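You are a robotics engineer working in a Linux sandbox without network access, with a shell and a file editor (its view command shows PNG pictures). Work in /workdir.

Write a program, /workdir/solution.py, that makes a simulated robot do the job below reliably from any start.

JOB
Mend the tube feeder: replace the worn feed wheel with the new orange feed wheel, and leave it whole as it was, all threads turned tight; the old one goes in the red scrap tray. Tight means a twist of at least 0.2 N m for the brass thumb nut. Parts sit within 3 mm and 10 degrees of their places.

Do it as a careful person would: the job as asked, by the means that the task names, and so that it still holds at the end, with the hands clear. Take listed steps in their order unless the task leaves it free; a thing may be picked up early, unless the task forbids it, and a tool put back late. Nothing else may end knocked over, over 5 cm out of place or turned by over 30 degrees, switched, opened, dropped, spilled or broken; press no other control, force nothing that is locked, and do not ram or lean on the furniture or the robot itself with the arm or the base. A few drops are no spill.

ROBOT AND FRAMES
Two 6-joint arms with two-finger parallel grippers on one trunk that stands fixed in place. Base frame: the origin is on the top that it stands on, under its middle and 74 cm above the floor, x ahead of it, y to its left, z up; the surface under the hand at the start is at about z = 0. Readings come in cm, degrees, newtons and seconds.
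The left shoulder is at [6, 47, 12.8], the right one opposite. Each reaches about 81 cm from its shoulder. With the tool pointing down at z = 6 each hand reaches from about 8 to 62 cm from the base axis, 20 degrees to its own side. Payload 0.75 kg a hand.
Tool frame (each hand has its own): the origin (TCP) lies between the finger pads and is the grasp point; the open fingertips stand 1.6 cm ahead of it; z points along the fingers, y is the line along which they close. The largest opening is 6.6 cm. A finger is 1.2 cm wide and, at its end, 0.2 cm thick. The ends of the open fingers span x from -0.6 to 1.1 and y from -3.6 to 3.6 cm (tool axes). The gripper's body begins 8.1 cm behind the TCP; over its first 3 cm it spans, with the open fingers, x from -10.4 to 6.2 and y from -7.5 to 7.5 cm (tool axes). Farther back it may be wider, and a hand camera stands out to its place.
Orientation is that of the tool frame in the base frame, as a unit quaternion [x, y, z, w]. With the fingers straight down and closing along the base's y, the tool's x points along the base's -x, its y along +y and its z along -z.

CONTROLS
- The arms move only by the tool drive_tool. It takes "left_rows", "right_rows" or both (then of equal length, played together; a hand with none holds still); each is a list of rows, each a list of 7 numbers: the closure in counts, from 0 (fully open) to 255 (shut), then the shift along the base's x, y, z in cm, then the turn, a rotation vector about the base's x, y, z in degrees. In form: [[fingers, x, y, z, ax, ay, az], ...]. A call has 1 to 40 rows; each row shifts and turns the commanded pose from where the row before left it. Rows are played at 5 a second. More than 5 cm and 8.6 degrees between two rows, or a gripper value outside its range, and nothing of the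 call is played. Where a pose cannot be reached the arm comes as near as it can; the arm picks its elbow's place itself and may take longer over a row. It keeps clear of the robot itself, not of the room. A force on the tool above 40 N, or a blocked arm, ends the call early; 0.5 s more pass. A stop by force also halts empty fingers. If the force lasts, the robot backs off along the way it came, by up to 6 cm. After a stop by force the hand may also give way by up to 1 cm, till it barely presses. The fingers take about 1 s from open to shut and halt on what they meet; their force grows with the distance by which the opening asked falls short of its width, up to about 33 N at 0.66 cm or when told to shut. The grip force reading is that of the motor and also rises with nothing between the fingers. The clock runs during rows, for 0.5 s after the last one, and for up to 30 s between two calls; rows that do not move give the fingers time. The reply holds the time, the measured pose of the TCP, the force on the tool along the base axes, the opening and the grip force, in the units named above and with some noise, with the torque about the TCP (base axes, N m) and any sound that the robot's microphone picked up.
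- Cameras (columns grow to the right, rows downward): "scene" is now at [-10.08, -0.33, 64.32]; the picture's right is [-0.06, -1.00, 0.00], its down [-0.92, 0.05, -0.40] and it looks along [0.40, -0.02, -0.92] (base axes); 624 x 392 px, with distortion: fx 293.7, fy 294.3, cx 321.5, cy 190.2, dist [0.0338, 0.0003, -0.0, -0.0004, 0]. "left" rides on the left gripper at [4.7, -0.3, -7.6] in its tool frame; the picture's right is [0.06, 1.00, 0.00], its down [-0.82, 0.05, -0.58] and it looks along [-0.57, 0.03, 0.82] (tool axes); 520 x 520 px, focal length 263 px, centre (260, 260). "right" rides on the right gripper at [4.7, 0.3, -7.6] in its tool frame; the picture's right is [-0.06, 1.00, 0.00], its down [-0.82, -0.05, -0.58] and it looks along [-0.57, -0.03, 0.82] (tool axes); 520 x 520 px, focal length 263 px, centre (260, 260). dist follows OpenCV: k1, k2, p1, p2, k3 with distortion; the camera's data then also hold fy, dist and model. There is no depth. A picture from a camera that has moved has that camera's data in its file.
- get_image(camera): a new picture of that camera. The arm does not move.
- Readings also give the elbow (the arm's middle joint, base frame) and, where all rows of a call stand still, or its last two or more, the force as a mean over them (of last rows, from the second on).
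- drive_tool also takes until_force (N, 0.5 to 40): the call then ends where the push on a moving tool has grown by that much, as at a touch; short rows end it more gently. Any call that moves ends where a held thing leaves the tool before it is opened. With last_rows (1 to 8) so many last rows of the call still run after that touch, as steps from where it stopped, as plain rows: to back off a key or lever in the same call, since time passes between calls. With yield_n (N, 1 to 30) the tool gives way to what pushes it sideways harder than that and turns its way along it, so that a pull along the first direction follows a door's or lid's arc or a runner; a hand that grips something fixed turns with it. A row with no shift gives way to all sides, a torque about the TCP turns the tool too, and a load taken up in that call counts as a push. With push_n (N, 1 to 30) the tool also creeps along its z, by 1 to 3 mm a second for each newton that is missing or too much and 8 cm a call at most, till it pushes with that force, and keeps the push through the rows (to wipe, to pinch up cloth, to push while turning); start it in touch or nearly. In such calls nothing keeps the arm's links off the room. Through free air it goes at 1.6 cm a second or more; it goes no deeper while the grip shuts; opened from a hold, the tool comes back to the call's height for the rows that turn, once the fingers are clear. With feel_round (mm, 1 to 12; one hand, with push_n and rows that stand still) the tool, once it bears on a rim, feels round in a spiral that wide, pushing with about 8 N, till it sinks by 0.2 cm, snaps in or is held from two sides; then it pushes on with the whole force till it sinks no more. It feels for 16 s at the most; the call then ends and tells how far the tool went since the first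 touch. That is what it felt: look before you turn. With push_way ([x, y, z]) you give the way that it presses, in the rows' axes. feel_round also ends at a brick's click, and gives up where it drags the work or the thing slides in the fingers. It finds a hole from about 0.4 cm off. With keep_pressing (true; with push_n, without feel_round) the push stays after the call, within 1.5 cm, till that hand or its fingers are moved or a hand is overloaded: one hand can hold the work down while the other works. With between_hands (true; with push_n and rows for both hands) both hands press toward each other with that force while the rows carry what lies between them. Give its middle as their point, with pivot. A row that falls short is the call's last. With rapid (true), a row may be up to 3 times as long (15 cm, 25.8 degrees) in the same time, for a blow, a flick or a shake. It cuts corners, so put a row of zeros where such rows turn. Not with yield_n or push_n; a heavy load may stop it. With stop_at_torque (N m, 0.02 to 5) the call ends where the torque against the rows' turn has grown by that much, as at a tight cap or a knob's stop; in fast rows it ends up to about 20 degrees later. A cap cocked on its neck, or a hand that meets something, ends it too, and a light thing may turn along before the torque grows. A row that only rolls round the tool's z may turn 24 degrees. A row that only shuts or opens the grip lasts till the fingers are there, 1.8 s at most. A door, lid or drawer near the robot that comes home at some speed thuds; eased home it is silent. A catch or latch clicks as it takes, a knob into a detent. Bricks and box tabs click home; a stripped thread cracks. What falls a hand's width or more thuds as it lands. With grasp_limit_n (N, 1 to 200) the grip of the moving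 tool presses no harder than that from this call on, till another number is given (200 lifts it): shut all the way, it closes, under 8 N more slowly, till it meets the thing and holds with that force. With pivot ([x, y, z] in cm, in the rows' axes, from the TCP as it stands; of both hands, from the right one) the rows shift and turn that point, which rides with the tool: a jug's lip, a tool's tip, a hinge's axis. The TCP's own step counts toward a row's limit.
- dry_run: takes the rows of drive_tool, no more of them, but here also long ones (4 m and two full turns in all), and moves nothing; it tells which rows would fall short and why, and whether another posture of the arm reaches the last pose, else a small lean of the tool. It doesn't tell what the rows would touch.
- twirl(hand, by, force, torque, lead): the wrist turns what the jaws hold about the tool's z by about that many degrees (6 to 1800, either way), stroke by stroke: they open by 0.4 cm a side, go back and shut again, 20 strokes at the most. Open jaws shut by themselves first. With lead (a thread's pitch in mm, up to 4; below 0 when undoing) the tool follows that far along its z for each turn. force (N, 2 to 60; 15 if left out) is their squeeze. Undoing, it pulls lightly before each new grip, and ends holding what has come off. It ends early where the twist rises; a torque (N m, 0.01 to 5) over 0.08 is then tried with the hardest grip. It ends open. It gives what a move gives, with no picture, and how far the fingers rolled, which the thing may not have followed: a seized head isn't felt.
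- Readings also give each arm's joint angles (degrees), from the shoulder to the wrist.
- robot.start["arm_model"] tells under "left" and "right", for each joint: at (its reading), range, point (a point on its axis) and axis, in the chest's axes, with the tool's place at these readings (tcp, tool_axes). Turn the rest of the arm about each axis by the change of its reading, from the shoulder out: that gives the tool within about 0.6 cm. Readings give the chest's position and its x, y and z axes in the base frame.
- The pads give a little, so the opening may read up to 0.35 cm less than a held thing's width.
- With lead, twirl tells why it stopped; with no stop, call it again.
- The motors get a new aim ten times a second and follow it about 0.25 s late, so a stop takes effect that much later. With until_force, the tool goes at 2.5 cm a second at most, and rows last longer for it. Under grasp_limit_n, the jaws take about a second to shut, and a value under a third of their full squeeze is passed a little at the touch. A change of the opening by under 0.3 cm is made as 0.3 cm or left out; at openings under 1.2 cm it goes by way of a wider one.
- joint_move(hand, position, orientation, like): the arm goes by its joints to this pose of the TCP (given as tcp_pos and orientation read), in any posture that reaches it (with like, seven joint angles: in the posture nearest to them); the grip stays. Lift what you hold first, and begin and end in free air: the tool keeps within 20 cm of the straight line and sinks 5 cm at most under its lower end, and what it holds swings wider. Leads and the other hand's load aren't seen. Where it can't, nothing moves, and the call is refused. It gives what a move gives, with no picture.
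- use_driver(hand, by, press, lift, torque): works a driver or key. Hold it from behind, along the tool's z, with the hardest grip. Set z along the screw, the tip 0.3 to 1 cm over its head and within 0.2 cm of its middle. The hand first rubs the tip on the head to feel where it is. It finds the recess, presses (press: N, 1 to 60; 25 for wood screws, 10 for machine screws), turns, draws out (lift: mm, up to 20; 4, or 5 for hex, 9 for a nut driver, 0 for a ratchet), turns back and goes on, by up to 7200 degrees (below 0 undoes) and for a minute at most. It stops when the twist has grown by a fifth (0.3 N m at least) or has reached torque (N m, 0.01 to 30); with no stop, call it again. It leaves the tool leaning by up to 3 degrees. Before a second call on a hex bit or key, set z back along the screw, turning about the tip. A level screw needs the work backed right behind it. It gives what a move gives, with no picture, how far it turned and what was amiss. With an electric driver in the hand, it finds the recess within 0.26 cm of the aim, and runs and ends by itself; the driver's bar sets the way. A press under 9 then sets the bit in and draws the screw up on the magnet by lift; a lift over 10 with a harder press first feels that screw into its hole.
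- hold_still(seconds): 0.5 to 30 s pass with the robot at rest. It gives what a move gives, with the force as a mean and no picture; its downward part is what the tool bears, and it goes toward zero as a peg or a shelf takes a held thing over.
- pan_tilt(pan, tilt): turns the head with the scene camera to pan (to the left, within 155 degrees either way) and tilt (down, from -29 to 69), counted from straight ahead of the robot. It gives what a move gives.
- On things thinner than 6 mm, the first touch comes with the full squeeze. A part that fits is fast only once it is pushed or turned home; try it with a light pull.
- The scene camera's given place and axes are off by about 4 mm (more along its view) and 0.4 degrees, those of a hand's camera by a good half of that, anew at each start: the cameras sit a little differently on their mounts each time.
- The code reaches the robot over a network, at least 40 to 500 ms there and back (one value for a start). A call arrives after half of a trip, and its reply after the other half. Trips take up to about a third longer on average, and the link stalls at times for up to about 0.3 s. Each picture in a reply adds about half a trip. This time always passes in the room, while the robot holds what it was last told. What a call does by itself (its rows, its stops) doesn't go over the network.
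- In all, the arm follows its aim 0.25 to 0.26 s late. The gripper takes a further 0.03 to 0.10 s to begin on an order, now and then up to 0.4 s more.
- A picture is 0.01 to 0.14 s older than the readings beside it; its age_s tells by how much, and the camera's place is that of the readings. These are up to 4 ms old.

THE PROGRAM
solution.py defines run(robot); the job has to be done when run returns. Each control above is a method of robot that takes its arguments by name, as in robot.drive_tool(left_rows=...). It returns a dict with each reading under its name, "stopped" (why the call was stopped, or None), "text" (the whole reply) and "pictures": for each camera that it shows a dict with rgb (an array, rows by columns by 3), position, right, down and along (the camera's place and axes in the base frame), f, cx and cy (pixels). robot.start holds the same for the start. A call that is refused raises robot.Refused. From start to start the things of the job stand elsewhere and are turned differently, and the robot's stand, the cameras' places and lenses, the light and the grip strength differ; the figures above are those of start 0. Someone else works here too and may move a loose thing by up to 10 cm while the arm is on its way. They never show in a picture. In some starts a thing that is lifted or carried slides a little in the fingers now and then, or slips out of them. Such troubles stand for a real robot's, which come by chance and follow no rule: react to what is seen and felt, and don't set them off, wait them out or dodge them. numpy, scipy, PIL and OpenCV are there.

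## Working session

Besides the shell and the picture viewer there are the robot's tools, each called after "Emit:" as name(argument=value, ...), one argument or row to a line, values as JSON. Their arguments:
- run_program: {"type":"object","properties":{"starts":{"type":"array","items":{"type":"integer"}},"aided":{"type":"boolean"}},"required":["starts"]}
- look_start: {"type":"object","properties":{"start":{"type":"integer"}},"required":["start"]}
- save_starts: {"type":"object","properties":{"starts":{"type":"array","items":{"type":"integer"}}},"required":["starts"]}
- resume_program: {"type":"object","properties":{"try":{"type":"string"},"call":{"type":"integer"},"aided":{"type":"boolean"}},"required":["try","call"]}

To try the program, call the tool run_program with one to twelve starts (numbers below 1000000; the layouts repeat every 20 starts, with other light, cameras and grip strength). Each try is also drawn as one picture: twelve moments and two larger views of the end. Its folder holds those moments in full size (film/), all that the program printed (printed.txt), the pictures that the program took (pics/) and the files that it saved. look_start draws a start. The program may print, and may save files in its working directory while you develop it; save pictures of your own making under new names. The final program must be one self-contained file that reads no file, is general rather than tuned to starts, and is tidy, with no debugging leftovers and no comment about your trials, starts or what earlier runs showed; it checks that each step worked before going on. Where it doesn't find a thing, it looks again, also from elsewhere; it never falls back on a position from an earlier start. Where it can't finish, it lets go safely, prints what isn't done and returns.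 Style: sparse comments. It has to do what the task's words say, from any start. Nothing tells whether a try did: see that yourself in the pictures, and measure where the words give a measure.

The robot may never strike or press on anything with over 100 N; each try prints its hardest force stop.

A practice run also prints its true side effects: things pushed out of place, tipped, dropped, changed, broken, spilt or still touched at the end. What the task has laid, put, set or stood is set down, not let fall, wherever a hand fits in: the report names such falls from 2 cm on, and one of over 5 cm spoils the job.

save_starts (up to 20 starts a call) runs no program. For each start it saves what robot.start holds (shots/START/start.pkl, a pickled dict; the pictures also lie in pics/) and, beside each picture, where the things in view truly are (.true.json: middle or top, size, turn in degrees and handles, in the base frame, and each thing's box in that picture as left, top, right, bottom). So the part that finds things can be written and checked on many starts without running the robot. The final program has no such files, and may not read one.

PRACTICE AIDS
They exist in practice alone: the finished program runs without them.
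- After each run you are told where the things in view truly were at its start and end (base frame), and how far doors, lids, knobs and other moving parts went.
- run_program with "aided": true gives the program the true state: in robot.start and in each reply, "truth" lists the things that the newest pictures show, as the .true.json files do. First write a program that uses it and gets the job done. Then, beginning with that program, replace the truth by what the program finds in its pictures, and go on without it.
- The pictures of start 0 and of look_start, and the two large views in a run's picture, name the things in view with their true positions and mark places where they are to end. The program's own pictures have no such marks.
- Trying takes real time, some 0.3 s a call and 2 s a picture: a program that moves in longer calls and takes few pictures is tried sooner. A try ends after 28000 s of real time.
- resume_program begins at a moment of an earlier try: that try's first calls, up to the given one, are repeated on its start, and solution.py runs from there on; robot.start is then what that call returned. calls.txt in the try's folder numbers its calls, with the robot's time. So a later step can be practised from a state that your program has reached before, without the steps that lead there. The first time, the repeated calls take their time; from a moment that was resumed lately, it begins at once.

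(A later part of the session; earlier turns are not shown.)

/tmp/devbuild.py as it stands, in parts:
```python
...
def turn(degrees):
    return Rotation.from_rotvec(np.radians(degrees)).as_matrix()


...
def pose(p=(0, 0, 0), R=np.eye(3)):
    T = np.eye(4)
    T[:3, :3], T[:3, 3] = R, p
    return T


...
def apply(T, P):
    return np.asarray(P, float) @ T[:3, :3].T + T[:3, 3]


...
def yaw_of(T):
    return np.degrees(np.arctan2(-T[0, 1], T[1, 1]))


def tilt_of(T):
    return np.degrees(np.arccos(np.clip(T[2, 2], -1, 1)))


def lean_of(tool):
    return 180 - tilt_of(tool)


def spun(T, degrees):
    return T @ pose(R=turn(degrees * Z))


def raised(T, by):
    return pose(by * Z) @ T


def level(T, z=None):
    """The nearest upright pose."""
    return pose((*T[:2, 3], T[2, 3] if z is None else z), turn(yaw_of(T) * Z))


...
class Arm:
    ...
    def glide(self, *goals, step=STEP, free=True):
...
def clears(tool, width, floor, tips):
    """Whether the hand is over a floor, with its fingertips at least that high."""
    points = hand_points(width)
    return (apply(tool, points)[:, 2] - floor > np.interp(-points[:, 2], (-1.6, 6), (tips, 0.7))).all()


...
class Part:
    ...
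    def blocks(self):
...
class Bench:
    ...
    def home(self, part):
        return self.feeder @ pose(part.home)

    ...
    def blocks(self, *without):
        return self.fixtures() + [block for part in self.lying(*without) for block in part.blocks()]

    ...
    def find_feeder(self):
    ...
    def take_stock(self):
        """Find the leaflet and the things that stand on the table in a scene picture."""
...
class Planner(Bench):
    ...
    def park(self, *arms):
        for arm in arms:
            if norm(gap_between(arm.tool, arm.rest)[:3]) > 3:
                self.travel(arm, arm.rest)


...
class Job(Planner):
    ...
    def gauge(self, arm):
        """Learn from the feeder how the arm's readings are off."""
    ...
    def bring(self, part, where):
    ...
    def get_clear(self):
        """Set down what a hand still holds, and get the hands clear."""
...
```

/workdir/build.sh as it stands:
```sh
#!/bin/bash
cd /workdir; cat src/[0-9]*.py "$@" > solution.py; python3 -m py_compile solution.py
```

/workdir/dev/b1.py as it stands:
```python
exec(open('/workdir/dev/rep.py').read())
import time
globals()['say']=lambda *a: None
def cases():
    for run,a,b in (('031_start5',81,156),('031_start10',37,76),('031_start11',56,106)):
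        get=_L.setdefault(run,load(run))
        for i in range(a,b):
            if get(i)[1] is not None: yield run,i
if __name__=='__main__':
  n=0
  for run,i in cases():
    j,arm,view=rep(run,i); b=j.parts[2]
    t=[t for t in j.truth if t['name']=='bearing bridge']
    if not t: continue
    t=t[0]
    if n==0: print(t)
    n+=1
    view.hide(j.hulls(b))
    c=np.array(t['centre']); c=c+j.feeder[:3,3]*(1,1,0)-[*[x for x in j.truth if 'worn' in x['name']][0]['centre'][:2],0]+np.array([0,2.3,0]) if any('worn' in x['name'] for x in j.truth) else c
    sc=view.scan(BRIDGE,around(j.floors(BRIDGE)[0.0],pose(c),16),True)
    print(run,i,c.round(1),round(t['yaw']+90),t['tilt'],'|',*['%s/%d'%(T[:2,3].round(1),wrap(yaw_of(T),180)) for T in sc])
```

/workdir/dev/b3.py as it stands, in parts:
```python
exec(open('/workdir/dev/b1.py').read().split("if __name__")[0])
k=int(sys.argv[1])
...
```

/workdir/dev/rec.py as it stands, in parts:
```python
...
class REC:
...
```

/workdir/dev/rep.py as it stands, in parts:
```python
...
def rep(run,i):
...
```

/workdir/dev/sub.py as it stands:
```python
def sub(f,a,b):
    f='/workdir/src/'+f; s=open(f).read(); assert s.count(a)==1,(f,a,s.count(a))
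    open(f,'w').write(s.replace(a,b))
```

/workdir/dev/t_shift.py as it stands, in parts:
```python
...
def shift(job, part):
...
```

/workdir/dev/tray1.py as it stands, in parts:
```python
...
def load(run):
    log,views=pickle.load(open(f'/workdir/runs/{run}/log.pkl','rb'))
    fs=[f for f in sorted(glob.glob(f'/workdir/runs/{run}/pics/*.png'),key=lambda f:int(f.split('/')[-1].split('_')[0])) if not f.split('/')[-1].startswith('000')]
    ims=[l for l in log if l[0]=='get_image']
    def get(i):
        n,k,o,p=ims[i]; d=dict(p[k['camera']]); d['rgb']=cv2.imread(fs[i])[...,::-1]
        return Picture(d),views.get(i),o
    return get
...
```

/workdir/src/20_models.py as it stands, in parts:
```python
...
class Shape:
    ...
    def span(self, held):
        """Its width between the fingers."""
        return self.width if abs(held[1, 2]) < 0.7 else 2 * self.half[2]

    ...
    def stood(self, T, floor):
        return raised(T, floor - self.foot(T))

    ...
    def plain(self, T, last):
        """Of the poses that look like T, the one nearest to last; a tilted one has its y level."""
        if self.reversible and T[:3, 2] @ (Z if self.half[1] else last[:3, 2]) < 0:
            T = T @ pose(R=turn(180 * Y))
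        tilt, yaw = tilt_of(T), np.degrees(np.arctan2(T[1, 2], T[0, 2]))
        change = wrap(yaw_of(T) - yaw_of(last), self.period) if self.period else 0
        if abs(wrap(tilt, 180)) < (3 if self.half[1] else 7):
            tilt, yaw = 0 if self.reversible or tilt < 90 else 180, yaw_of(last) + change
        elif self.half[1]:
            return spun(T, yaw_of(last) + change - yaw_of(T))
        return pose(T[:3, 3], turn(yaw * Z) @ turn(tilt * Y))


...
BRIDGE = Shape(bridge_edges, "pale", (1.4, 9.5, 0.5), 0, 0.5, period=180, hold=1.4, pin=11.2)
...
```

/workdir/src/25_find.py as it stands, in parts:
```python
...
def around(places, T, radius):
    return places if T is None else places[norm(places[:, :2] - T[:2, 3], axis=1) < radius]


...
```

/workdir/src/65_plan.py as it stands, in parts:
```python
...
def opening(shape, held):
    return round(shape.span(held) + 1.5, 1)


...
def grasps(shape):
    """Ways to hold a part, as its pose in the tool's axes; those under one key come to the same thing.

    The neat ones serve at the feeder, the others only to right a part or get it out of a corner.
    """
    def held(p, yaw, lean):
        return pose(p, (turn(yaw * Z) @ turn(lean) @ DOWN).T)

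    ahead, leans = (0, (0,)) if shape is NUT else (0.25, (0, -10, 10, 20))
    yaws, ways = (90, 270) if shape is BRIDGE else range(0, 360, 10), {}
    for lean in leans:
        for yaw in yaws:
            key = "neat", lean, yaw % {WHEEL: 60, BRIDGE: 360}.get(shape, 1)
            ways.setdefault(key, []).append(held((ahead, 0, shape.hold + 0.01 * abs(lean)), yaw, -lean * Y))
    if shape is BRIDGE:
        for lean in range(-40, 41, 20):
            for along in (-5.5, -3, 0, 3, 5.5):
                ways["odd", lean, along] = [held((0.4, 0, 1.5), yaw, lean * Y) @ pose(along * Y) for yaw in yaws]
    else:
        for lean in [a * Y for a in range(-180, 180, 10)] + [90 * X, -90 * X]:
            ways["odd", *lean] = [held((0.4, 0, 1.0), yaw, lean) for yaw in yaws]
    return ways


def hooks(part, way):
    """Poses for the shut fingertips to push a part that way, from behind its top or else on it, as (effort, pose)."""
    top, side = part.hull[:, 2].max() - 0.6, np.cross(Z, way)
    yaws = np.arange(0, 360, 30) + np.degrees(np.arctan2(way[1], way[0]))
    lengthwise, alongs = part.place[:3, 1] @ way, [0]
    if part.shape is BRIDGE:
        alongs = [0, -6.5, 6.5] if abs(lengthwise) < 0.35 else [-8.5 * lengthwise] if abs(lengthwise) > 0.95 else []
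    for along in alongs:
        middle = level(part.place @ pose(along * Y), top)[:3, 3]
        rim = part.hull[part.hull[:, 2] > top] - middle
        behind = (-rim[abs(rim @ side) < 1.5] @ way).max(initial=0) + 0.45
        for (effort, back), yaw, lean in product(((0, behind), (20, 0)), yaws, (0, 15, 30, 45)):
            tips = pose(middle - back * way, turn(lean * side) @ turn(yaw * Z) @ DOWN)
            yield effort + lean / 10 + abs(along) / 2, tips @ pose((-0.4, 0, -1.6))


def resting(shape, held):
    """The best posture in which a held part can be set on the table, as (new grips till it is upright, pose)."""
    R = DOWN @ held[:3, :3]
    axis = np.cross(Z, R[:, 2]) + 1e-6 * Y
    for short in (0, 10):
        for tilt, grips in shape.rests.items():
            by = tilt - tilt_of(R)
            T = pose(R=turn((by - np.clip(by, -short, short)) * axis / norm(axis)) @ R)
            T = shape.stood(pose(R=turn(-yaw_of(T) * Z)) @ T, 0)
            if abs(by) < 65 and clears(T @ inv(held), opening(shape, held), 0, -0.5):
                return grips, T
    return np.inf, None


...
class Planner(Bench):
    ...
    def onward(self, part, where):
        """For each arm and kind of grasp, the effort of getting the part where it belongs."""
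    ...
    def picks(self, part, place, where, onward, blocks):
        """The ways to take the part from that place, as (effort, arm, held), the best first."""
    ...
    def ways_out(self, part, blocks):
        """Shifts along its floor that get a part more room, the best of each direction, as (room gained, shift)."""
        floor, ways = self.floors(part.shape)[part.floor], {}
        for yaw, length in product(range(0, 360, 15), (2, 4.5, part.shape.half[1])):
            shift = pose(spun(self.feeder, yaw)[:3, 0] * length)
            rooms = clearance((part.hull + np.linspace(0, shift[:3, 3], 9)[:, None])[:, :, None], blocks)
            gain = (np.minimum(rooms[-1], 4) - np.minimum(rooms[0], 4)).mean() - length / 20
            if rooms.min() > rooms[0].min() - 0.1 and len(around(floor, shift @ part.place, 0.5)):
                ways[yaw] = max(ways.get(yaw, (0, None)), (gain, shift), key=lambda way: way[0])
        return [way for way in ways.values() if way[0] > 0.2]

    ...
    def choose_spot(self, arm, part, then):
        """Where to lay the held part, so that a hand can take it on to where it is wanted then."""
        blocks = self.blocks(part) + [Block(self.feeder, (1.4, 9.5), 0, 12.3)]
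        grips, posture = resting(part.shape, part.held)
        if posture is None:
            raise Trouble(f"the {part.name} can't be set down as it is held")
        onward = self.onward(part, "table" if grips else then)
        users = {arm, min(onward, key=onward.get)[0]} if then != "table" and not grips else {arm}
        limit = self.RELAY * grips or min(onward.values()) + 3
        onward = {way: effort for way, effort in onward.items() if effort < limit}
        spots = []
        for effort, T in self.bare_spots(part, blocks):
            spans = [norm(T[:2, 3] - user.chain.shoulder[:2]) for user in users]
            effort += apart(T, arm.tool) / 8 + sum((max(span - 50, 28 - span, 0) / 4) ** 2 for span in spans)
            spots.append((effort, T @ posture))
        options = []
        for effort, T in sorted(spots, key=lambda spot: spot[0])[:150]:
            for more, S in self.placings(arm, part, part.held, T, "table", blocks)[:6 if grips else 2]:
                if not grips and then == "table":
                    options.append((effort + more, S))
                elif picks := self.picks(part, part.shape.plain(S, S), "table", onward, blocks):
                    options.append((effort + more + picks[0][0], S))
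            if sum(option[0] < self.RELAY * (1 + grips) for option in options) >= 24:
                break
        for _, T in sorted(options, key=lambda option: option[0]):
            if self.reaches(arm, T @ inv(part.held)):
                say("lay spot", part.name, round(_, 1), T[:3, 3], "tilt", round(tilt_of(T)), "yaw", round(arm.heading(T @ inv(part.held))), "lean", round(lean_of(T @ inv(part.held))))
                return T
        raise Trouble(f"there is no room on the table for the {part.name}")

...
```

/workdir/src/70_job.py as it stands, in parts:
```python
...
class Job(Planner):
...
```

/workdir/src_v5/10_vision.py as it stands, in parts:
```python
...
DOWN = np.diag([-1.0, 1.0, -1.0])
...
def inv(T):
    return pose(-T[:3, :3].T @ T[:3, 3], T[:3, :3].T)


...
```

```bash
cd /workdir && python3 - <<'E'
exec(open('/workdir/dev/sub.py').read())
sub('65_plan.py','''        """Shifts along its floor that get a part more room, the best of each direction, as (room gained, shift)."""
''','''        """Shifts that get a part more room or topple the bridge, the best of each direction, as (gain, shift)."""
''')
sub('65_plan.py','''            if rooms.min() > rooms[0].min() - 0.1 and len(around(floor, shift @ part.place, 0.5)):
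''','''            if part.shape is BRIDGE:
                gain += abs(part.place[:3, 2] @ shift[:3, 3]) / length
            if rooms.min() > rooms[0].min() - 0.1 and len(around(floor, shift @ part.place, 0.5)):
''')
E
for r in 5 10 11; do n=$(grep "DROP" runs/031_start$r/log.txt | tail -1 | sed 's/\[\([0-9]*\).*/\1/'); echo $r $n; grep -A6 "DROP" runs/031_start$r/log.txt | tail -7 | cut -c1-200; grep -c . runs/031_start$r/calls.txt; grep -c dry_run runs/031_start$r/calls.txt;  sed -n "$n,$((n+6))p" runs/031_start$r/calls.txt; done; grep -n -i "drop\|slip" runs/030_start96/printed.txt | head; cat runs/030_start96/printed.txt | head -20
```

```text
5 418
[418 p79] DROP [-13.3 -11.    5.5]
[419 p79] TROUBLE test drop O[16.9,3.9,1.0]/175/0 O[28.0,-7.3,6.6]/-90/0 S[28.0,-7.3,8.4]/-90/0 B[28.0,-5.1,12.1]/-90/0 N[28.1,14.1,1.0]/8/0 N[16.1,-13.8,1.0]/7/0 W[28.0,-2.7,6.6]/-90/0 T[30.0,-32.0,1
[419 p79] ==== bring bridge hand -> table robot 664s real 866s
[421 p79] travel right [ 20. -35.  26.] 0 via [ 14.5 -16.   26. ] [ 20. -35.  26.]
[423 p80]   find brass 0.97 0.81 89 [28.03 14.    0.95] 0.0
[423 p80]   find brass 0.91 0.8 89 [28.02 14.    0.96] -44.9
[423 p80] stock left thumb nut 1.5 [28.03 14.    0.95] -45
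782
185
418 663.0 s drive_tool
419 664.4 s drive_tool
420 665.7 s drive_tool
421 666.0 s dry_run
422 672.5 s drive_tool
423 672.7 s get_image
424 673.5 s get_image
10 238
[238 p35] DROP [ 7.  -9.7 13.5]
[239 p35] TROUBLE test drop O[30.8,23.2,1.0]/100/0 O[28.0,-2.3,6.6]/-90/0 S[28.0,-2.3,8.4]/-90/0 B[28.0,0.0,12.7]/-90/0 N[13.8,12.1,1.0]/1/0 N[15.7,-8.3,1.0]/5/0 W[28.0,2.3,6.6]/-90/0 T[30.0,-27.0,1.5
[239 p35] ==== bring bridge hand -> table robot 399s real 502s
[241 p35] travel right [ 20. -35.  26.] 0 via [35.3 -9.8 26. ] [ 20. -35.  26.]
[243 p36]   find brass 1.0 0.89 98 [14.23 12.19  0.98] 0.0
[243 p36]   find brass 1.0 0.89 98 [14.23 12.19  0.98] 89.8
[243 p36] stock left thumb nut 1.5 [14.23 12.19  0.98] 90
409
93
238 397.3 s drive_tool
239 398.8 s drive_tool
240 400.4 s drive_tool
241 400.6 s dry_run
242 405.7 s drive_tool
243 405.8 s get_image
244 406.6 s get_image
11 312
[312 p54] DROP [-0.1  0.  12.7]
[313 p54] TROUBLE test drop O[7.7,30.9,1.0]/76/0 S[13.0,7.3,8.4]/-90/0 O[13.0,2.7,6.6]/-90/0 S[13.0,2.7,8.4]/-90/0 B[21.7,13.2,5.1]/-89/0 N[1.7,18.4,1.0]/-38/0 N[25.4,-9.6,1.0]/-33/0 W[13.0,7.3,6.6]/-
[313 p54] ==== bring bridge hand -> feeder robot 495s real 630s
[315 p54] travel left [20. 35. 26.] 0 via [13.4  4.6 26. ] [20. 35. 26.]
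[317 p55]   find brass 0.96 0.96 106 [ 2.23 18.15  0.99] 0.0
[317 p55]   find brass 0.97 0.96 106 [ 2.23 18.15  0.99] -105.5
[317 p55] stock left thumb nut 1.5 [ 2.23 18.15  0.99] -105
556
126
312 493.2 s drive_tool
313 494.7 s drive_tool
314 495.9 s drive_tool
315 496.1 s dry_run
316 501.1 s drive_tool
317 501.3 s get_image
318 502.1 s get_image
1:Trying the bridge again: it slipped out of the fingers.
Trying the bridge again: it slipped out of the fingers.
Trying the bridge again: no hand gets at the bridge.
Trying the bridge again: no hand gets at the bridge.
Trying the bridge again: no hand gets at the bridge.
Trying the bridge again: no hand gets at the bridge.
Trying the bridge again: no hand gets at the bridge.
Trying the bridge again: no hand gets at the bridge.
Trying the bridge again: no hand gets at the bridge.
Trying the bridge again: no hand gets at the bridge.
Trying the bridge again: no hand gets at the bridge.
Trying the bridge again: no hand gets at the bridge.
Trying the bridge again: no hand gets at the bridge.
Trying the bridge again: no hand gets at the bridge.
Trying the bridge again: no hand gets at the bridge.
Stopped: the bridge didn't get to its place.
Not done: the left thumb nut is not fitted.
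Not done: the right thumb nut is not fitted.
Not done: the bridge is not fitted.
The job is not done.
```

```bash
cd /workdir && cat > dev/t_resume.py <<'E'

_fe = feeder_edges
def mend(self):
    global feeder_edges
    for arm in self.arms:
        arm.glide(raised(arm.rest, 1), arm.rest)
    feeder_edges = lambda eye, good, parts: _fe(eye, good, parts[3:])
    self.robot.pan_tilt(pan=0, tilt=63)
    assert self.find_feeder()
    feeder_edges = _fe
    a, b, bridge, spacer, worn, new = self.parts
    for p in (a, b): p.where, p.place, p.handled = "unseen", None, True
    bridge.where, bridge.handled, bridge.place = "lost", True, None
    if LATE:
        self.parts.remove(worn); new.where, new.place = "feeder", self.home(new)
    self.take_stock()
    for arm in self.arms:
        self.gauge(arm); self.park(arm)
    try:
        self.bring(bridge, "feeder"); print("OK")
    finally:
        self.get_clear()
Job.mend = mend; Job.report = lambda self: None
LATE = False
_init = REC.__init__
def init(self, robot):
    _init(self, robot)
    if "arm_model" not in self.start:
        self.start = {**pickle.load(open('/workdir/shots/18/start.pkl', 'rb')), **self.start}
REC.__init__ = init
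E
./build.sh dev/rec.py dev/t_resume.py
```

```text
(no output)
```

Emit:
resume_program(
  try="031_start10",
  call=242,
  aided=true,
)

```text
start 10: the program ran to its end; ended at 598 s after 133 calls; force stops 0; side effects: none; picture: runs/032_start10/film.png
truly, at the start (base frame, cm): orange feed wheel middle [30.8, 23.2, 1.0], turned 100.0 degrees; orange feed wheel middle [28.0, -2.3, 6.6], turned -90.0 degrees; bearing bridge middle [28.0, 0.0, 9.8], turned -90.0 degrees; brass thumb nut middle [28.0, 8.0, 11.3], turned -90.0 degrees; brass thumb nut middle [28.0, -8.0, 11.3], turned -90.0 degrees; worn feed wheel middle [28.0, 2.3, 6.6], turned -90.0 degrees; scrap top [30.0, -27.0, 0.4], turned -90.0 degrees; leaflet middle [54.6, 12.9, 13.3], turned -71.0 degrees; red scrap tray middle [30.0, -27.0, 1.5], turned -90.0 degrees
truly, at the end (base frame, cm): orange feed wheel middle [30.8, 23.2, 1.0], turned 100.0 degrees; orange feed wheel middle [28.0, -2.3, 6.6], turned -90.0 degrees; bearing bridge middle [28.0, 0.0, 9.8], turned 90.0 degrees; brass thumb nut middle [13.8, 12.1, 1.0], turned 1.0 degrees; brass thumb nut middle [15.7, -8.3, 1.0], turned 5.0 degrees; worn feed wheel middle [28.0, 2.3, 6.6], turned -90.0 degrees; scrap top [30.0, -27.0, 0.4], turned -90.0 degrees; red scrap tray middle [30.0, -27.0, 1.5], turned -90.0 degrees; leaflet middle [54.6, 12.9, 13.3], turned -71.0 degrees
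OK
```

Emit:
resume_program(
  try="031_start5",
  call=422,
  aided=true,
)

```text
start 5: the program ran to its end; ended at 951 s after 164 calls; force stops 0; side effects: none; picture: runs/033_start5/film.png
truly, at the start (base frame, cm): orange feed wheel middle [16.9, 3.9, 1.0], turned 175.0 degrees; orange feed wheel middle [28.0, -7.3, 6.6], turned -90.0 degrees; bearing bridge middle [28.0, -5.0, 9.8], turned -90.0 degrees; brass thumb nut middle [28.0, 3.0, 11.3], turned -90.0 degrees; brass thumb nut middle [28.0, -13.0, 11.3], turned -90.0 degrees; worn feed wheel middle [28.0, -2.7, 6.6], turned -90.0 degrees; scrap top [30.0, -32.0, 0.4], turned -90.0 degrees; red scrap tray middle [30.0, -32.0, 1.5], turned -90.0 degrees; leaflet middle [54.8, -18.7, 13.3], turned -91.0 degrees
truly, at the end (base frame, cm): orange feed wheel middle [16.9, 3.9, 1.0], turned 175.0 degrees; black spacer middle [28.0, -2.7, 8.4], turned -90.0 degrees; orange feed wheel middle [28.0, -7.3, 6.6], turned -90.0 degrees; black spacer middle [28.0, -7.3, 8.4], turned -90.0 degrees; bearing bridge middle [28.0, -5.0, 9.8], turned -90.0 degrees; brass thumb nut middle [28.1, 14.1, 1.0], turned 8.0 degrees; brass thumb nut middle [10.1, -14.0, 1.0], turned -98.0 degrees; worn feed wheel middle [28.0, -2.7, 6.6], turned -90.0 degrees; scrap top [30.0, -32.0, 0.4], turned -90.0 degrees; red scrap tray middle [30.0, -32.0, 1.5], turned -90.0 degrees; leaflet middle [54.8, -18.7, 13.3], turned -91.0 degrees
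OK
```

Emit:
resume_program(
  try="031_start11",
  call=316,
  aided=true,
)

```text
start 11: the program ran to its end; ended at 2069 s after 565 calls; force stops 0; side effects: none; picture: runs/034_start11/film.png
truly, at the start (base frame, cm): orange feed wheel middle [7.7, 30.9, 1.0], turned 76.0 degrees; orange feed wheel middle [13.0, 2.7, 6.6], turned -90.0 degrees; bearing bridge middle [13.0, 5.0, 9.8], turned -90.0 degrees; brass thumb nut middle [13.0, 13.0, 11.3], turned -90.0 degrees; brass thumb nut middle [13.0, -3.0, 11.3], turned -90.0 degrees; worn feed wheel middle [13.0, 7.3, 6.6], turned -90.0 degrees; scrap top [15.0, -22.0, 0.4], turned -90.0 degrees; leaflet middle [47.0, 13.0, 13.3], turned -82.0 degrees; red scrap tray middle [15.0, -22.0, 1.5], turned -90.0 degrees
truly, at the end (base frame, cm): orange feed wheel middle [7.7, 30.9, 1.0], turned 76.0 degrees; black spacer middle [13.0, 7.3, 8.4], turned -89.0 degrees; orange feed wheel middle [13.0, 2.7, 6.6], turned -90.0 degrees; black spacer middle [13.0, 2.7, 8.4], turned -90.0 degrees; bearing bridge middle [5.7, 6.2, 1.4], turned -81.0 degrees; brass thumb nut middle [1.7, 22.4, 1.0], turned -68.0 degrees; brass thumb nut middle [25.4, -9.6, 1.0], turned -33.0 degrees; worn feed wheel middle [13.0, 7.3, 6.6], turned -90.0 degrees; scrap top [15.0, -22.0, 0.4], turned -90.0 degrees; red scrap tray middle [15.0, -22.0, 1.5], turned -90.0 degrees; leaflet middle [47.0, 13.0, 13.3], turned -82.0 degrees
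Trying the bridge again: no hand gets at the bridge.
Trying the bridge again: no hand gets at the bridge.
Trying the bridge again: no hand gets at the bridge.
Trying the bridge again: no hand gets at the bridge.
Trying the bridge again: no hand gets at the bridge.
Trying the bridge again: no hand gets at the bridge.
Trying the bridge again: no hand gets at the bridge.
Trying the bridge again: no hand gets at the bridge.
Trying the bridge again: no hand gets at the bridge.
Trying the bridge again: no hand gets at the bridge.
Trying the bridge again: no hand gets at the bridge.
Trying the bridge again: no hand gets at the bridge.
Trying the bridge again: no hand gets at the bridge.
Stopped: the bridge didn't get to its place.
```

```bash
cd /workdir && cp final_v5.py solution.py; for r in 032_start10 033_start5; do echo == $r; grep -v "look\|find \|travel\|stock\|lower" runs/$r/log.txt | cut -c1-170 | head -45; done; echo; grep "note bridge\|rake\|grasp" runs/034_start11/log.txt | cut -c1-150 | head -40
```

```text
== 032_start10
[4 p0] feeder 0.86 [28.31 -0.04  0.  ] -0.1 [-0.05 -0.79] -2.3
[5 p1] leaflet None (array([46.07,  9.78,  0.  ]), 19)
[6 p2] mount left 0.94 [ 0.09 -0.25 -0.22  0.    0.06  0.04]
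[15 p5] mount right 0.88 [ 0.   -0.03 -0.11 -0.06  0.01  0.14]
[23 p7] ==== bring bridge lost -> feeder robot 446s real 47s
[25 p9]   fallen pale 0.0 0.78/0.69/137/0 0.52/0.46/114/0 0.38/0.39/76/0 0.83/0.74/144/8 0.56/0.49/120/7 0.45/0.44/85/8 [38.61 -0.03  0.49]
[25 p9]   fallen pale 5.0 0.47/0.44/98/0 0.33/0.33/73/0 0.31/0.32/73/0 0.48/0.45/99/2 0.33/0.34/74/6 0.37/0.37/83/4 [24.92 -0.04  5.55]
[25 p9]   aslant 5.0 0.58/0.56/89/56 0.62/0.59/94/56 0.58/0.56/88/56 0.58/0.56/88/56
[25 p9]   on pin 0.0 0.34 87 [ 0.01  0.03  0.07  0.23 -0.21 -0.49]
[25 p9]   on pin 0.5 0.34 106 [ 0.01 -0.01  0.54 -0.   -0.21 -0.32]
[25 p9]   on pin 0.9 0.3 100 [-0.05 -0.01  0.73 -0.1  -0.35  0.13]
[25 p9]   on pin 1.4 0.35 92 [ 0.02 -0.09  1.59  0.6   0.71 -2.16]
[25 p9]   on pin 1.9 0.27 75 [ 0.01  0.02  1.96 -0.   -0.22  0.13]
[25 p9] sightings [(np.float64(0.78), 0.0), (np.float64(0.47), 5.0)]
[25 p9] search bridge [38.61 -0.03  0.49] O[30.8,23.2,1.0]/100/0 S[28.0,2.3,8.4]/-89/0 O[28.0,-2.3,6.6]/-90/0 S[28.0,-2.3,8.4]/-90/0 B[36.4,0.7,3.3]/-112/18 N[13.8,12.1,1
[30 p10]   fallen pale 0.0 0.33/0.35/66/0 0.32/0.35/59/0 0.23/0.25/58/0 0.47/0.46/85/7 0.33/0.36/61/3 0.32/0.31/81/8 [36.38  2.94  0.49]
[30 p10]   aslant 0.0 0.83/0.73/135/18 0.83/0.73/135/18 0.83/0.73/135/18 0.83/0.73/135/18
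[30 p10]   fallen pale 5.0 0.35/0.39/56/0 0.10/0.15/20/0 0.07/0.12/16/0 0.40/0.43/63/4 0.10/0.16/21/1 0.08/0.13/17/2 [32.46 -8.2   5.27]
[30 p10]   aslant 5.0 0.41/0.47/50/53 0.39/0.46/48/55 0.35/0.44/38/56 0.40/0.45/53/54
[30 p10]   on pin 0.0 0.0 0 [ 0. -0.  0. -0.  0.  0.]
[30 p10]   on pin 0.5 0.0 0 [ 0.   -0.    0.48 -0.    0.    0.  ]
[30 p10]   on pin 0.9 0.0 0 [ 0.   -0.    0.95 -0.    0.    0.  ]
[30 p10]   on pin 1.4 0.0 0 [-0.   -0.    1.43 -0.    0.    0.  ]
[30 p10]   on pin 1.9 0.0 0 [ 0.  -0.   1.9 -0.   0.   0. ]
[30 p10] sightings [(np.float64(0.83), 0.0)]
[30 p10]   fallen pale 0.0 0.85/0.76/161/18 0.32/0.34/66/0 0.11/0.15/29/0 0.85/0.75/160/18 0.40/0.40/79/4 0.14/0.18/34/8 [36.77  0.67  3.52]
[30 p10] note bridge astray 0.0 [36.77  0.67  3.52] 158 18
[57 p11]   fallen pale 0.0 0.94/0.84/174/17 0.36/0.36/75/0 0.31/0.33/64/0 0.95/0.84/176/17 0.47/0.45/95/8 0.34/0.35/69/5 [36.7   0.71  3.42]
[57 p11]   fallen pale 0.0 0.95/0.84/180/17 0.35/0.35/77/0 0.26/0.30/54/0 0.95/0.84/182/17 0.47/0.44/97/8 0.31/0.34/60/6 [36.71  0.72  3.4 ]
[57 p11] note bridge astray 0.0 [36.71  0.72  3.4 ] 158 18
[59 p11] rake right 1.4 yaw 45 lean 0 back 9.5 [1.17 4.34 0.  ] from [8.4  0.77 3.4 ]
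[85 p13]   fallen pale 0.0 0.73/0.65/132/17 0.46/0.44/88/0 0.32/0.32/84/0 0.80/0.71/145/18 0.54/0.50/102/7 0.31/0.31/82/5 [37.04  2.59  2.92]
[85 p13]   fallen pale 0.0 0.73/0.65/132/17 0.43/0.42/85/0 0.29/0.31/64/0 0.80/0.71/145/18 0.51/0.48/99/6 0.28/0.31/63/11 [37.04  2.59  2.91]
[85 p13] note bridge astray 0.0 [37.04  2.59  2.91] 161 17
[85 p13] raked [ 0.33  1.88 -0.49] [1.17 4.34 0.  ] 18 17
[85 p13] ==== bring bridge astray -> feeder robot 520s real 158s
[89 p14] grasp bridge left 10.1 yaw 73 lean 10 tool lean 9
[93 p15]   fallen pale 0.0 0.67/0.60/117/16 0.42/0.42/79/0 0.26/0.28/61/0 0.67/0.60/117/19 0.44/0.44/82/3 0.25/0.27/60/4 [37.03  2.63  2.91]
[93 p15]   aslant 0.0 0.93/0.83/157/16 0.93/0.83/157/16 0.93/0.83/157/16 0.93/0.83/157/16
[93 p15]   fallen pale 0.0 0.94/0.83/169/16 0.44/0.43/89/0 0.05/0.08/15/0 0.94/0.83/170/17 0.46/0.44/91/3 0.05/0.08/14/0 [36.76  1.83  3.16]
[93 p15] note bridge astray 0.0 [36.76  1.83  3.16] 161 17
[96 p16]   fallen pale 0.0 0.96/0.85/164/16 0.39/0.39/75/0 0.24/0.25/65/0 0.96/0.85/164/16 0.41/0.41/79/4 0.26/0.27/72/19 [36.76  1.83  3.13]
[96 p16]   fallen pale 0.0 0.97/0.86/181/16 0.39/0.38/85/0 0.04/0.08/14/0 0.97/0.86/181/16 0.44/0.42/90/7 0.05/0.09/16/3 [36.76  1.83  3.13]
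[96 p16] note bridge astray 0.0 [36.76  1.83  3.13] 161 17
[99 p17]   fallen pale 0.0 0.92/0.81/156/16 0.36/0.37/71/0 0.23/0.25/65/0 0.92/0.81/156/16 0.41/0.41/78/7 0.25/0.27/66/5 [36.74  1.84  3.11]
== 033_start5
[4 p0] feeder 0.85 [27.94 -5.15  0.  ] 0.2 [-0.08 -0.77] -2.3
[5 p1] leaflet None (array([ 45.48, -18.57,   0.  ]), -1)
[6 p2] mount left 0.95 [-0.23  0.02  0.31 -0.01 -0.05 -0.06]
[15 p5] mount right 0.96 [-0.27 -0.05 -0.09  0.03 -0.03  0.03]
[23 p7] ==== bring bridge lost -> feeder robot 711s real 44s
[25 p9]   fallen pale 0.0 0.61/0.58/145/0 0.58/0.58/136/0 0.44/0.48/114/0 0.65/0.62/154/6 0.62/0.63/148/6 0.46/0.49/116/5 [ 17.73 -13.64   0.41]
[25 p9]   aslant 0.0 1.02/0.90/147/75 1.02/0.90/147/75 1.02/0.90/146/75 1.02/0.90/147/75
[25 p9]   fallen pale 5.0 0.42/0.41/86/0 0.32/0.33/70/0 0.29/0.30/68/0 0.45/0.43/91/5 0.33/0.34/72/5 0.28/0.30/67/1 [24.53 -3.34  5.48]
[25 p9]   aslant 5.0 0.63/0.60/94/56 0.62/0.59/93/56 0.62/0.59/93/56 0.63/0.60/94/55
[25 p9]   on pin 0.0 0.39 99 [-0.03 -0.11 -0.22  0.27  0.77 -0.17]
[25 p9]   on pin 0.5 0.38 98 [ 0.   -0.07  0.45  0.35 -0.11 -0.44]
[25 p9]   on pin 0.9 0.32 86 [-0.02  0.01  0.7   0.26 -0.04  0.3 ]
[25 p9]   on pin 1.4 0.17 61 [ 0.04  0.01  1.54  0.21  0.29 -0.49]
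[25 p9]   on pin 1.9 0.18 63 [-0.    0.04  1.84  0.25 -0.04 -1.03]
[25 p9] sightings [(np.float64(1.02), 0.0)]
[25 p9] search bridge [ 17.98 -13.39   1.55] O[16.9,3.9,1.0]/175/0 S[28.0,-2.7,8.4]/-90/0 O[28.0,-7.3,6.6]/-90/0 S[28.0,-7.3,8.4]/-90/0 B[18.3,-13.1,1.5]/-79/60 N[28.1,14
[30 p10]   fallen pale 0.0 0.10/0.18/44/0 0.09/0.16/38/0 0.06/0.13/24/0 0.15/0.24/60/21 0.13/0.25/55/13 0.16/0.28/52/21 [ 18.21 -13.34   0.53]
[30 p10]   aslant 0.0 0.54/0.59/90/81 0.28/0.34/121/46 0.52/0.71/114/93 0.52/0.68/111/93
[30 p10]   fallen pale 5.0 0.46/0.45/85/0 0.34/0.37/57/0 0.25/0.31/49/0 0.45/0.45/80/1 0.36/0.40/55/6 0.26/0.32/47/7 [24.42 -6.69  5.44]
[30 p10]   aslant 5.0 0.55/0.56/74/22 0.54/0.55/74/22 0.55/0.54/83/4 0.51/0.51/78/58
[30 p10]   on pin 0.0 0.08 50 [ 0.06 -0.07  0.03  0.8   0.34 -0.11]
[30 p10]   on pin 0.5 0.09 50 [ 0.06 -0.07  0.49 -0.22 -0.04  0.38]
[30 p10]   on pin 0.9 0.06 40 [ 0.01 -0.01  0.85 -0.86  0.31 -0.25]
[30 p10]   on pin 1.4 0.03 20 [ 0.   -0.    1.43 -0.73 -0.03  0.85]
[30 p10]   on pin 1.9 0.03 26 [ 0.01  0.    1.96  0.02  0.2  -0.08]
[30 p10] sightings [(np.float64(0.52), 0.0)]
[30 p10]   fallen pale 0.0 0.22/0.24/86/93 0.09/0.18/46/0 0.24/0.26/92/97 0.14/0.24/63/21 [ 17.95 -14.56   3.09]
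[30 p10]   aslant 0.0 1.00/0.88/150/68 0.86/0.76/129/74 0.57/0.78/132/93 0.53/0.71/120/93
[30 p10] note bridge astray 0.0 [ 18.04 -13.4    1.56] 11 68
[35 p11]   fallen pale 0.0 1.02/0.90/147/68 0.21/0.27/67/0 0.10/0.17/40/0 1.01/0.90/146/68 0.37/0.40/98/9 0.17/0.25/61/13 [ 18.02 -13.39   1.63]
[35 p11]   fallen pale 0.0 1.02/0.90/148/68 0.21/0.27/67/0 0.10/0.17/44/0 1.01/0.90/146/68 0.37/0.40/98/9 0.12/0.21/52/13 [ 18.01 -13.39   1.64]
[35 p11] note bridge astray 0.0 [ 18.01 -13.39   1.64] 11 68
[37 p11] rake right -1.6 yaw 75 lean 0 back 1.5 [1.93 0.52 0.  ] from [-9.95 -8.21  1.64]
[56 p13]   fallen pale 0.0 0.50/0.49/83/68 0.24/0.29/70/0 0.19/0.22/59/0 0.57/0.54/92/70 0.25/0.30/76/8 0.16/0.30/79/10 [ 19.09 -12.92   1.52]
[56 p13]   aslant 0.0 0.69/0.65/235/98 0.69/0.65/236/98 0.69/0.65/235/98 0.69/0.65/236/98
[56 p13]   fallen pale 0.0 0.69/0.65/234/98 0.30/0.33/89/0 0.20/0.24/63/0 0.69/0.64/233/98 0.49/0.50/133/13 0.53/0.54/143/12 [ 19.31 -12.94   1.66]
[56 p13]   aslant 0.0 0.69/0.65/236/98 0.69/0.65/236/98 0.69/0.65/236/98 0.69/0.65/236/98
[56 p13] note bridge astray 0.0 [ 19.31 -12.94   1.66] 11 81
[56 p13] raked [1.3  0.45 0.03] [1.93 0.52 0.  ] 68 81
[56 p13] ==== bring bridge astray -> feeder robot 778s real 148s
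[60 p14] grasp right thumb nut right 14.4 yaw 190 lean 10 tool lean 10
[64 p15] note right thumb nut table 0.0 [ 16.02 -13.92   1.19] 0 0
[66 p16] note right thumb nut table 0.0 [ 16.04 -13.91   1.18] 0 0
[70 p17] note right thumb nut table 0.0 [ 16.05 -13.92   1.26] 0 0
[76 p18] held right thumb nut 0.8 63 [ 0.16 -0.01  1.31] change [-0.2  -0.01  0.18  0.7  -5.5   0.14] 2.69

[30 p10] note bridge astray 0.0 [6.12 5.44 1.34] 9 89
[31 p10] grasp left thumb nut left 0.1 yaw -70 lean 0 tool lean 0
[66 p19] note bridge astray 0.0 [6.11 5.4  1.28] 9 89
[83 p22] note bridge astray 0.0 [5.28 5.34 1.65] 9 54
[88 p23] note bridge astray 0.0 [6.52 5.47 1.51] 9 71
[100 p26] note bridge astray 0.0 [5.58 5.3  1.51] 9 68
[105 p27] note bridge astray 0.0 [5.59 5.33 1.57] 8 68
[114 p30] note bridge astray 0.0 [6.12 5.42 1.38] 9 88
[119 p31] note bridge astray 0.0 [6.14 5.38 1.28] 9 88
[137 p34] note bridge astray 0.0 [5.26 5.3  1.61] 9 53
[142 p35] note bridge astray 0.0 [5.67 5.33 1.51] 9 71
[151 p38] note bridge astray 0.0 [5.24 5.31 1.63] 9 52
[156 p39] note bridge astray 0.0 [5.65 5.33 1.51] 9 71
[165 p42] note bridge astray 0.0 [6.11 5.41 1.35] 9 89
[170 p43] note bridge astray 0.0 [6.13 5.38 1.27] 9 89
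[188 p46] note bridge astray 0.0 [5.29 5.3  1.63] 9 54
[193 p47] note bridge astray 0.0 [5.66 5.33 1.51] 9 71
[202 p50] note bridge astray 0.0 [5.27 5.3  1.64] 9 53
[207 p51] note bridge astray 0.0 [6.5  5.45 1.49] 8 73
[283 p64] note bridge astray 0.0 [5.77 2.87 1.5 ] 9 60
[290 p65] note bridge astray 0.0 [5.91 3.22 1.69] 8 67
[299 p65] rake left 10.1 yaw 0 lean 0 back 9.9 [-0.01  4.5   0.  ] from [-7.56 -1.42  1.69]
[320 p67] note bridge astray 0.0 [5.58 5.8  1.57] 9 68
[320 p67] raked [-0.32  2.58 -0.13] [-0.01  4.5   0.  ] 67 68
[328 p69] note bridge astray 0.0 [6.24 5.92 1.05] 9 83
[396 p81] note bridge astray 0.0 [5.93 2.86 1.61] 9 61
[403 p82] note bridge astray 0.0 [6.48 5.96 1.52] 9 74
[476 p95] note bridge astray 0.0 [5.88 2.91 1.68] 9 59
[483 p96] note bridge astray 0.0 [6.48 5.95 1.54] 9 75
[556 p109] note bridge astray 0.0 [5.91 2.72 1.59] 9 59
[563 p110] note bridge astray 0.0 [6.47 5.96 1.48] 9 75
```

```bash
cd /workdir && cp -r src src_v6a && python3 - <<'E'
exec(open('/workdir/dev/sub.py').read())
sub('65_plan.py','''        for lean in range(-40, 41, 20):
            for along in (-5.5, -3, 0, 3, 5.5):
                ways["odd", lean, along] = [held((0.4, 0, 1.5), yaw, lean * Y) @ pose(along * Y) for yaw in yaws]
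''','''        for lean, along, roll in product(range(-40, 41, 20), (-5.5, -3, 0, 3, 5.5), (0, 90, -90)):
            T = pose(along * Y, turn(roll * Y))
            ways["odd", lean, along, roll] = [held((0.4, 0, 1.7 if roll else 1.5), yaw, lean * Y) @ T for yaw in yaws]
''')
sub('65_plan.py','''    R = DOWN @ held[:3, :3]
    axis =''','''    if shape is BRIDGE and shape.span(held) < shape.width:  # held by its faces: set down aslant, it tips flat
        T = shape.stood(pose(R=turn(np.copysign(50, held[2, 0]) * Y)), 0)
        return (0, T) if clears(T @ inv(held), opening(shape, held), 0, 0) else (np.inf, None)
    R = DOWN @ held[:3, :3]
    axis =''')
sub('65_plan.py','''                if not grips and then == "table":
                    options.append((effort + more, S))
                elif picks := self.picks(part, part.shape.plain(S, S), "table", onward, blocks):
''','''                settled = part.shape.plain(S, S) if grips else level(S, part.shape.half[2])
                if not grips and then == "table":
                    options.append((effort + more, S))
                elif picks := self.picks(part, settled, "table", onward, blocks):
''')
sub('20_models.py','''        elif self.half[1]:
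            return spun(T, yaw_of(last) + change - yaw_of(T))
''','''        elif self.half[1] and abs(T[2, 0]) > 0.7:
            ridge = apply(T, np.copysign(self.half[0], T[2, 0]) * X)
            return pose(ridge - self.half[0] * Z, turn((yaw_of(last) + change) * Z) @ turn(90 * Y))
        elif self.half[1]:
            return spun(T, yaw_of(last) + change - yaw_of(T))
''')
sub('20_models.py','''a tilted one has its y level."""''','''a tilted one has its y level, a steep bar is on edge."""''')
E
grep -n "def plain" -A16 src/20_models.py
cat > dev/b4.py <<'E'
exec(open('/workdir/dev/b1.py').read().split("if __name__")[0])
globals()['say']=print
j,arm,view=rep('034_start11',19); b=j.parts[2]
print(b.where,b.place[:3,3],tilt_of(b.place))
b.place=BRIDGE.plain(b.place,b.place); print(b.place)
t0=time.time()
for o in j.picks(b,b.place,b.where,j.onward(b,"feeder"),j.blocks(b))[:8]: print(round(o[0],1),o[1].side,o[2][:3,3],lean_of(b.place@inv(o[2])))
print(time.time()-t0)
E
python3 dev/b4.py
```

```text
233:    def plain(self, T, last):
234-        """Of the poses that look like T, the one nearest to last; a tilted one has its y level, a steep bar is on edge."""
235-        if self.reversible and T[:3, 2] @ (Z if self.half[1] else last[:3, 2]) < 0:
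236-            T = T @ pose(R=turn(180 * Y))
237-        tilt, yaw = tilt_of(T), np.degrees(np.arctan2(T[1, 2], T[0, 2]))
238-        change = wrap(yaw_of(T) - yaw_of(last), self.period) if self.period else 0
239-        if abs(wrap(tilt, 180)) < (3 if self.half[1] else 7):
240-            tilt, yaw = 0 if self.reversible or tilt < 90 else 180, yaw_of(last) + change
241-        elif self.half[1] and abs(T[2, 0]) > 0.7:
242-            ridge = apply(T, np.copysign(self.half[0], T[2, 0]) * X)
243-            return pose(ridge - self.half[0] * Z, turn((yaw_of(last) + change) * Z) @ turn(90 * Y))
244-        elif self.half[1]:
245-            return spun(T, yaw_of(last) + change - yaw_of(T))
246-        return pose(T[:3, 3], turn(yaw * Z) @ turn(tilt * Y))
247-
248-
249-ROLLS = ((0, 0), (180, 0), (90, 1))
astray [6.12 5.44 1.34] 88.78831888768586
[[ 0.   -0.16  0.99  6.09]
 [ 0.    0.99  0.16  5.46]
 [-1.    0.    0.    1.34]
 [ 0.    0.    0.    1.  ]]
47.4 left [-2.6  0.   1.7] 0.0
52.1 left [-3.81  0.    5.24] 39.99999999999997
53.9 left [-1.9   0.    3.63] 39.99999999999997
54.9 left [-4.77  0.    3.58] 20.0
0.11507844924926758
```

```bash
cd /workdir && python3 - <<'E'
exec(open('/workdir/dev/sub.py').read())
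sub('20_models.py','''"""Of the poses that look like T, the one nearest to last; a tilted one has its y level, a steep bar is on edge."""''','''"""Of the poses that look like T, the nearest to last; a tilted one has its y level, a steep bar is on edge."""''')
E
./build.sh dev/rec.py dev/t_resume.py
```

```text
(no output)
```

Emit:
resume_program(
  try="031_start11",
  call=316,
  aided=true,
)

```text
start 11: the program ran to its end; ended at 668 s after 104 calls; force stops 0; side effects: none; picture: runs/035_start11/film.png
truly, at the start (base frame, cm): orange feed wheel middle [7.7, 30.9, 1.0], turned 76.0 degrees; orange feed wheel middle [13.0, 2.7, 6.6], turned -90.0 degrees; bearing bridge middle [13.0, 5.0, 9.8], turned -90.0 degrees; brass thumb nut middle [13.0, 13.0, 11.3], turned -90.0 degrees; brass thumb nut middle [13.0, -3.0, 11.3], turned -90.0 degrees; worn feed wheel middle [13.0, 7.3, 6.6], turned -90.0 degrees; scrap top [15.0, -22.0, 0.4], turned -90.0 degrees; leaflet middle [47.0, 13.0, 13.3], turned -82.0 degrees; red scrap tray middle [15.0, -22.0, 1.5], turned -90.0 degrees
truly, at the end (base frame, cm): orange feed wheel middle [7.7, 30.9, 1.0], turned 76.0 degrees; orange feed wheel middle [13.0, 2.7, 6.6], turned -90.0 degrees; bearing bridge middle [13.0, 5.0, 9.8], turned -90.0 degrees; brass thumb nut middle [1.7, 18.4, 1.0], turned -38.0 degrees; brass thumb nut middle [25.4, -9.6, 1.0], turned -33.0 degrees; worn feed wheel middle [13.0, 7.3, 6.6], turned -90.0 degrees; scrap top [15.0, -22.0, 0.4], turned -90.0 degrees; red scrap tray middle [15.0, -22.0, 1.5], turned -90.0 degrees; leaflet middle [47.0, 13.0, 13.3], turned -82.0 degrees
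Trying the bridge again: it slipped out of the fingers.
OK
```

```bash
cd /workdir && cp final_v5.py solution.py; r=$(ls runs | tail -1); echo $r; grep -v "look\|find \|travel\|stock\|on pin\|fallen\|aslant" runs/$r/log.txt | cut -c1-170 | head -70
```

```text
035_start11
[4 p0] feeder 0.87 [13.47  4.65  0.  ] 0.1 [ 0.3  -0.18] -2.3
[5 p1] leaflet None (array([38.28, 11.47,  0.  ]), 8)
[6 p2] mount left 0.94 [-0.16  0.06 -0.05 -0.06  0.01  0.02]
[15 p5] mount right 0.97 [ 0.04  0.19 -0.06 -0.02  0.01  0.07]
[23 p7] ==== bring bridge lost -> feeder robot 540s real 47s
[25 p9] sightings [(np.float64(0.67), 0.0), (np.float64(0.64), None), (np.float64(0.74), None), (np.float64(0.73), None), (np.float64(0.72), None)]
[25 p9] search bridge [13.55  4.66 10.48] O[7.7,30.9,1.0]/76/0 S[13.0,7.3,8.4]/-89/0 O[13.0,2.7,6.6]/-90/0 S[13.0,2.7,8.4]/-90/0 B[5.7,5.8,1.4]/-82/90 N[1.7,18.4,1.0]/-38
[30 p10] sightings [(np.float64(1.1), 0.0)]
[30 p10] note bridge astray 0.0 [6.11 5.48 1.35] 9 90
[31 p10] grasp bridge left 47.8 yaw -81 lean 90 tool lean 0
[35 p11] note bridge astray 0.0 [6.08 5.54 1.14] 8 90
[39 p12] note bridge astray 0.0 [6.19 4.91 0.92] 8 90
[41 p13] note bridge astray 0.0 [6.23 4.57 0.96] 8 90
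[50 p14] held bridge 0.95 127 [-2.72  0.01  2.38] change [-0.2   0.01  0.1   0.42 -0.8   0.17] 0.98
[51 p14] lay spot bridge 8.7 [28.   22.    1.39] tilt 50 yaw -75 lean 41
[54 p15] held bridge 0.85 115 [-2.86  0.02  2.42] change [-0.14  0.01  0.04  0.41  0.55 -0.13] 0.98
[54 p15] bare 1.0
[55 p15] drive_tool STOPPED stopped in row 4 (left hand): the held thing left the tool; the commanded pose is now the measured one
[55 p15] TROUBLE it slipped out of the fingers O[7.7,30.9,1.0]/76/0 S[13.0,7.3,8.4]/-89/0 O[13.0,2.7,6.6]/-90/0 S[13.0,2.7,8.4]/-90/0 B[26.8,23.4,6.1]/-73/49 N[1.7,18.4,1
[55 p15] ==== bring bridge hand -> feeder robot 602s real 140s
[60 p17] sightings [(np.float64(1.1), 0.0), (np.float64(0.67), None), (np.float64(0.74), None), (np.float64(0.73), None), (np.float64(0.72), None), (np.float64(0.53), Non
[60 p17] search bridge [30.9  23.9   0.46] O[7.7,30.9,1.0]/76/0 S[13.0,7.3,8.4]/-89/0 O[13.0,2.7,6.6]/-90/0 S[13.0,2.7,8.4]/-90/0 B[30.5,24.3,0.5]/-76/180 N[1.7,18.4,1.0]
[65 p18] sightings [(np.float64(1.01), 0.0)]
[65 p18] note bridge table 0.0 [30.9  24.19  0.38] 14 0
[66 p18] grasp bridge left 0.2 yaw -76 lean 0 tool lean 0
[70 p19] note bridge table 0.0 [30.96 24.21  0.31] 14 0
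[72 p20] note bridge table 0.0 [30.95 24.23  0.33] 14 0
[74 p21] note bridge table 0.0 [30.93 24.16  0.35] 14 0
[79 p22] held bridge 0.82 153 [0.26 0.02 1.33] change [ 0.03  0.02  0.01 -0.36 -0.23 -0.34] 2.72
[83 p23] held bridge 0.82 151 [0.28 0.03 1.27] change [ 0.02  0.01 -0.06  0.06  0.43  0.16] 2.72
[87 p24] held bridge 0.85 156 [0.28 0.03 1.25] change [ 0.   -0.   -0.02  0.35  0.1   0.06] 2.72
[91 p25] held bridge 0.83 154 [0.29 0.02 1.25] change [ 0.   -0.   -0.   -0.02 -0.01  0.01] 2.72
[92 p25]   lower 1.72 1.81 -1.3 [-0.07 -0.1 ]
[93 p25]   lower 1.32 1.32 0.3 [ 0.01 -0.02]
[94 p25]   lower 0.92 1.04 0.5 [ 0.02 -0.1 ]
[95 p25]   lower 0.52 0.74 1.3 [ 0.04 -0.07]
[96 p25]   lower 0.12 0.14 0.1 [ 0.03 -0.05]
[97 p25]   lower -0.28 -0.02 7.3 [ 0.02 -0.1 ]
[97 p25] seat bridge (0, 0) -0.02
[98 p26] held bridge 0.81 149 [0.27 0.01 1.31] change [-0.02 -0.01  0.06  0.14  0.03 -0.11] 2.72
[98 p26] seated? [ 0.01 -0.11 -0.09 -0.34 -0.    0.08]
[102 p27] check bridge 0.83 169 [ 0.03 -0.09 -0.06 -0.22  0.04 -0.15]
[104 p27] END robot 668s real 220s
```

```bash
cd /workdir && sed 's/    self.take_stock()/    self.take_stock(); self.bad_spots.append(Block(pose((28, 22, 0)), (2, 2), 0.5, 1))/' dev/t_resume.py > /tmp/t_res2.py && ./build.sh dev/rec.py /tmp/t_res2.py
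```

```text
(no output)
```

Emit:
resume_program(
  try="031_start11",
  call=316,
  aided=true,
)

```text
start 11: the program ran to its end; ended at 671 s after 107 calls; force stops 0; side effects: none; picture: runs/036_start11/film.png
truly, at the start (base frame, cm): orange feed wheel middle [7.7, 30.9, 1.0], turned 76.0 degrees; orange feed wheel middle [13.0, 2.7, 6.6], turned -90.0 degrees; bearing bridge middle [13.0, 5.0, 9.8], turned -90.0 degrees; brass thumb nut middle [13.0, 13.0, 11.3], turned -90.0 degrees; brass thumb nut middle [13.0, -3.0, 11.3], turned -90.0 degrees; worn feed wheel middle [13.0, 7.3, 6.6], turned -90.0 degrees; scrap top [15.0, -22.0, 0.4], turned -90.0 degrees; leaflet middle [47.0, 13.0, 13.3], turned -82.0 degrees; red scrap tray middle [15.0, -22.0, 1.5], turned -90.0 degrees
truly, at the end (base frame, cm): orange feed wheel middle [7.7, 30.9, 1.0], turned 76.0 degrees; orange feed wheel middle [13.0, 2.7, 6.6], turned -90.0 degrees; bearing bridge middle [13.0, 5.0, 9.8], turned -90.0 degrees; brass thumb nut middle [1.7, 18.4, 1.0], turned -38.0 degrees; brass thumb nut middle [25.4, -9.6, 1.0], turned -33.0 degrees; worn feed wheel middle [13.0, 7.3, 6.6], turned -90.0 degrees; scrap top [15.0, -22.0, 0.4], turned -90.0 degrees; red scrap tray middle [15.0, -22.0, 1.5], turned -90.0 degrees; leaflet middle [47.0, 13.0, 13.3], turned -82.0 degrees
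Trying the bridge again: the bridge isn't where it was seen.
OK
```

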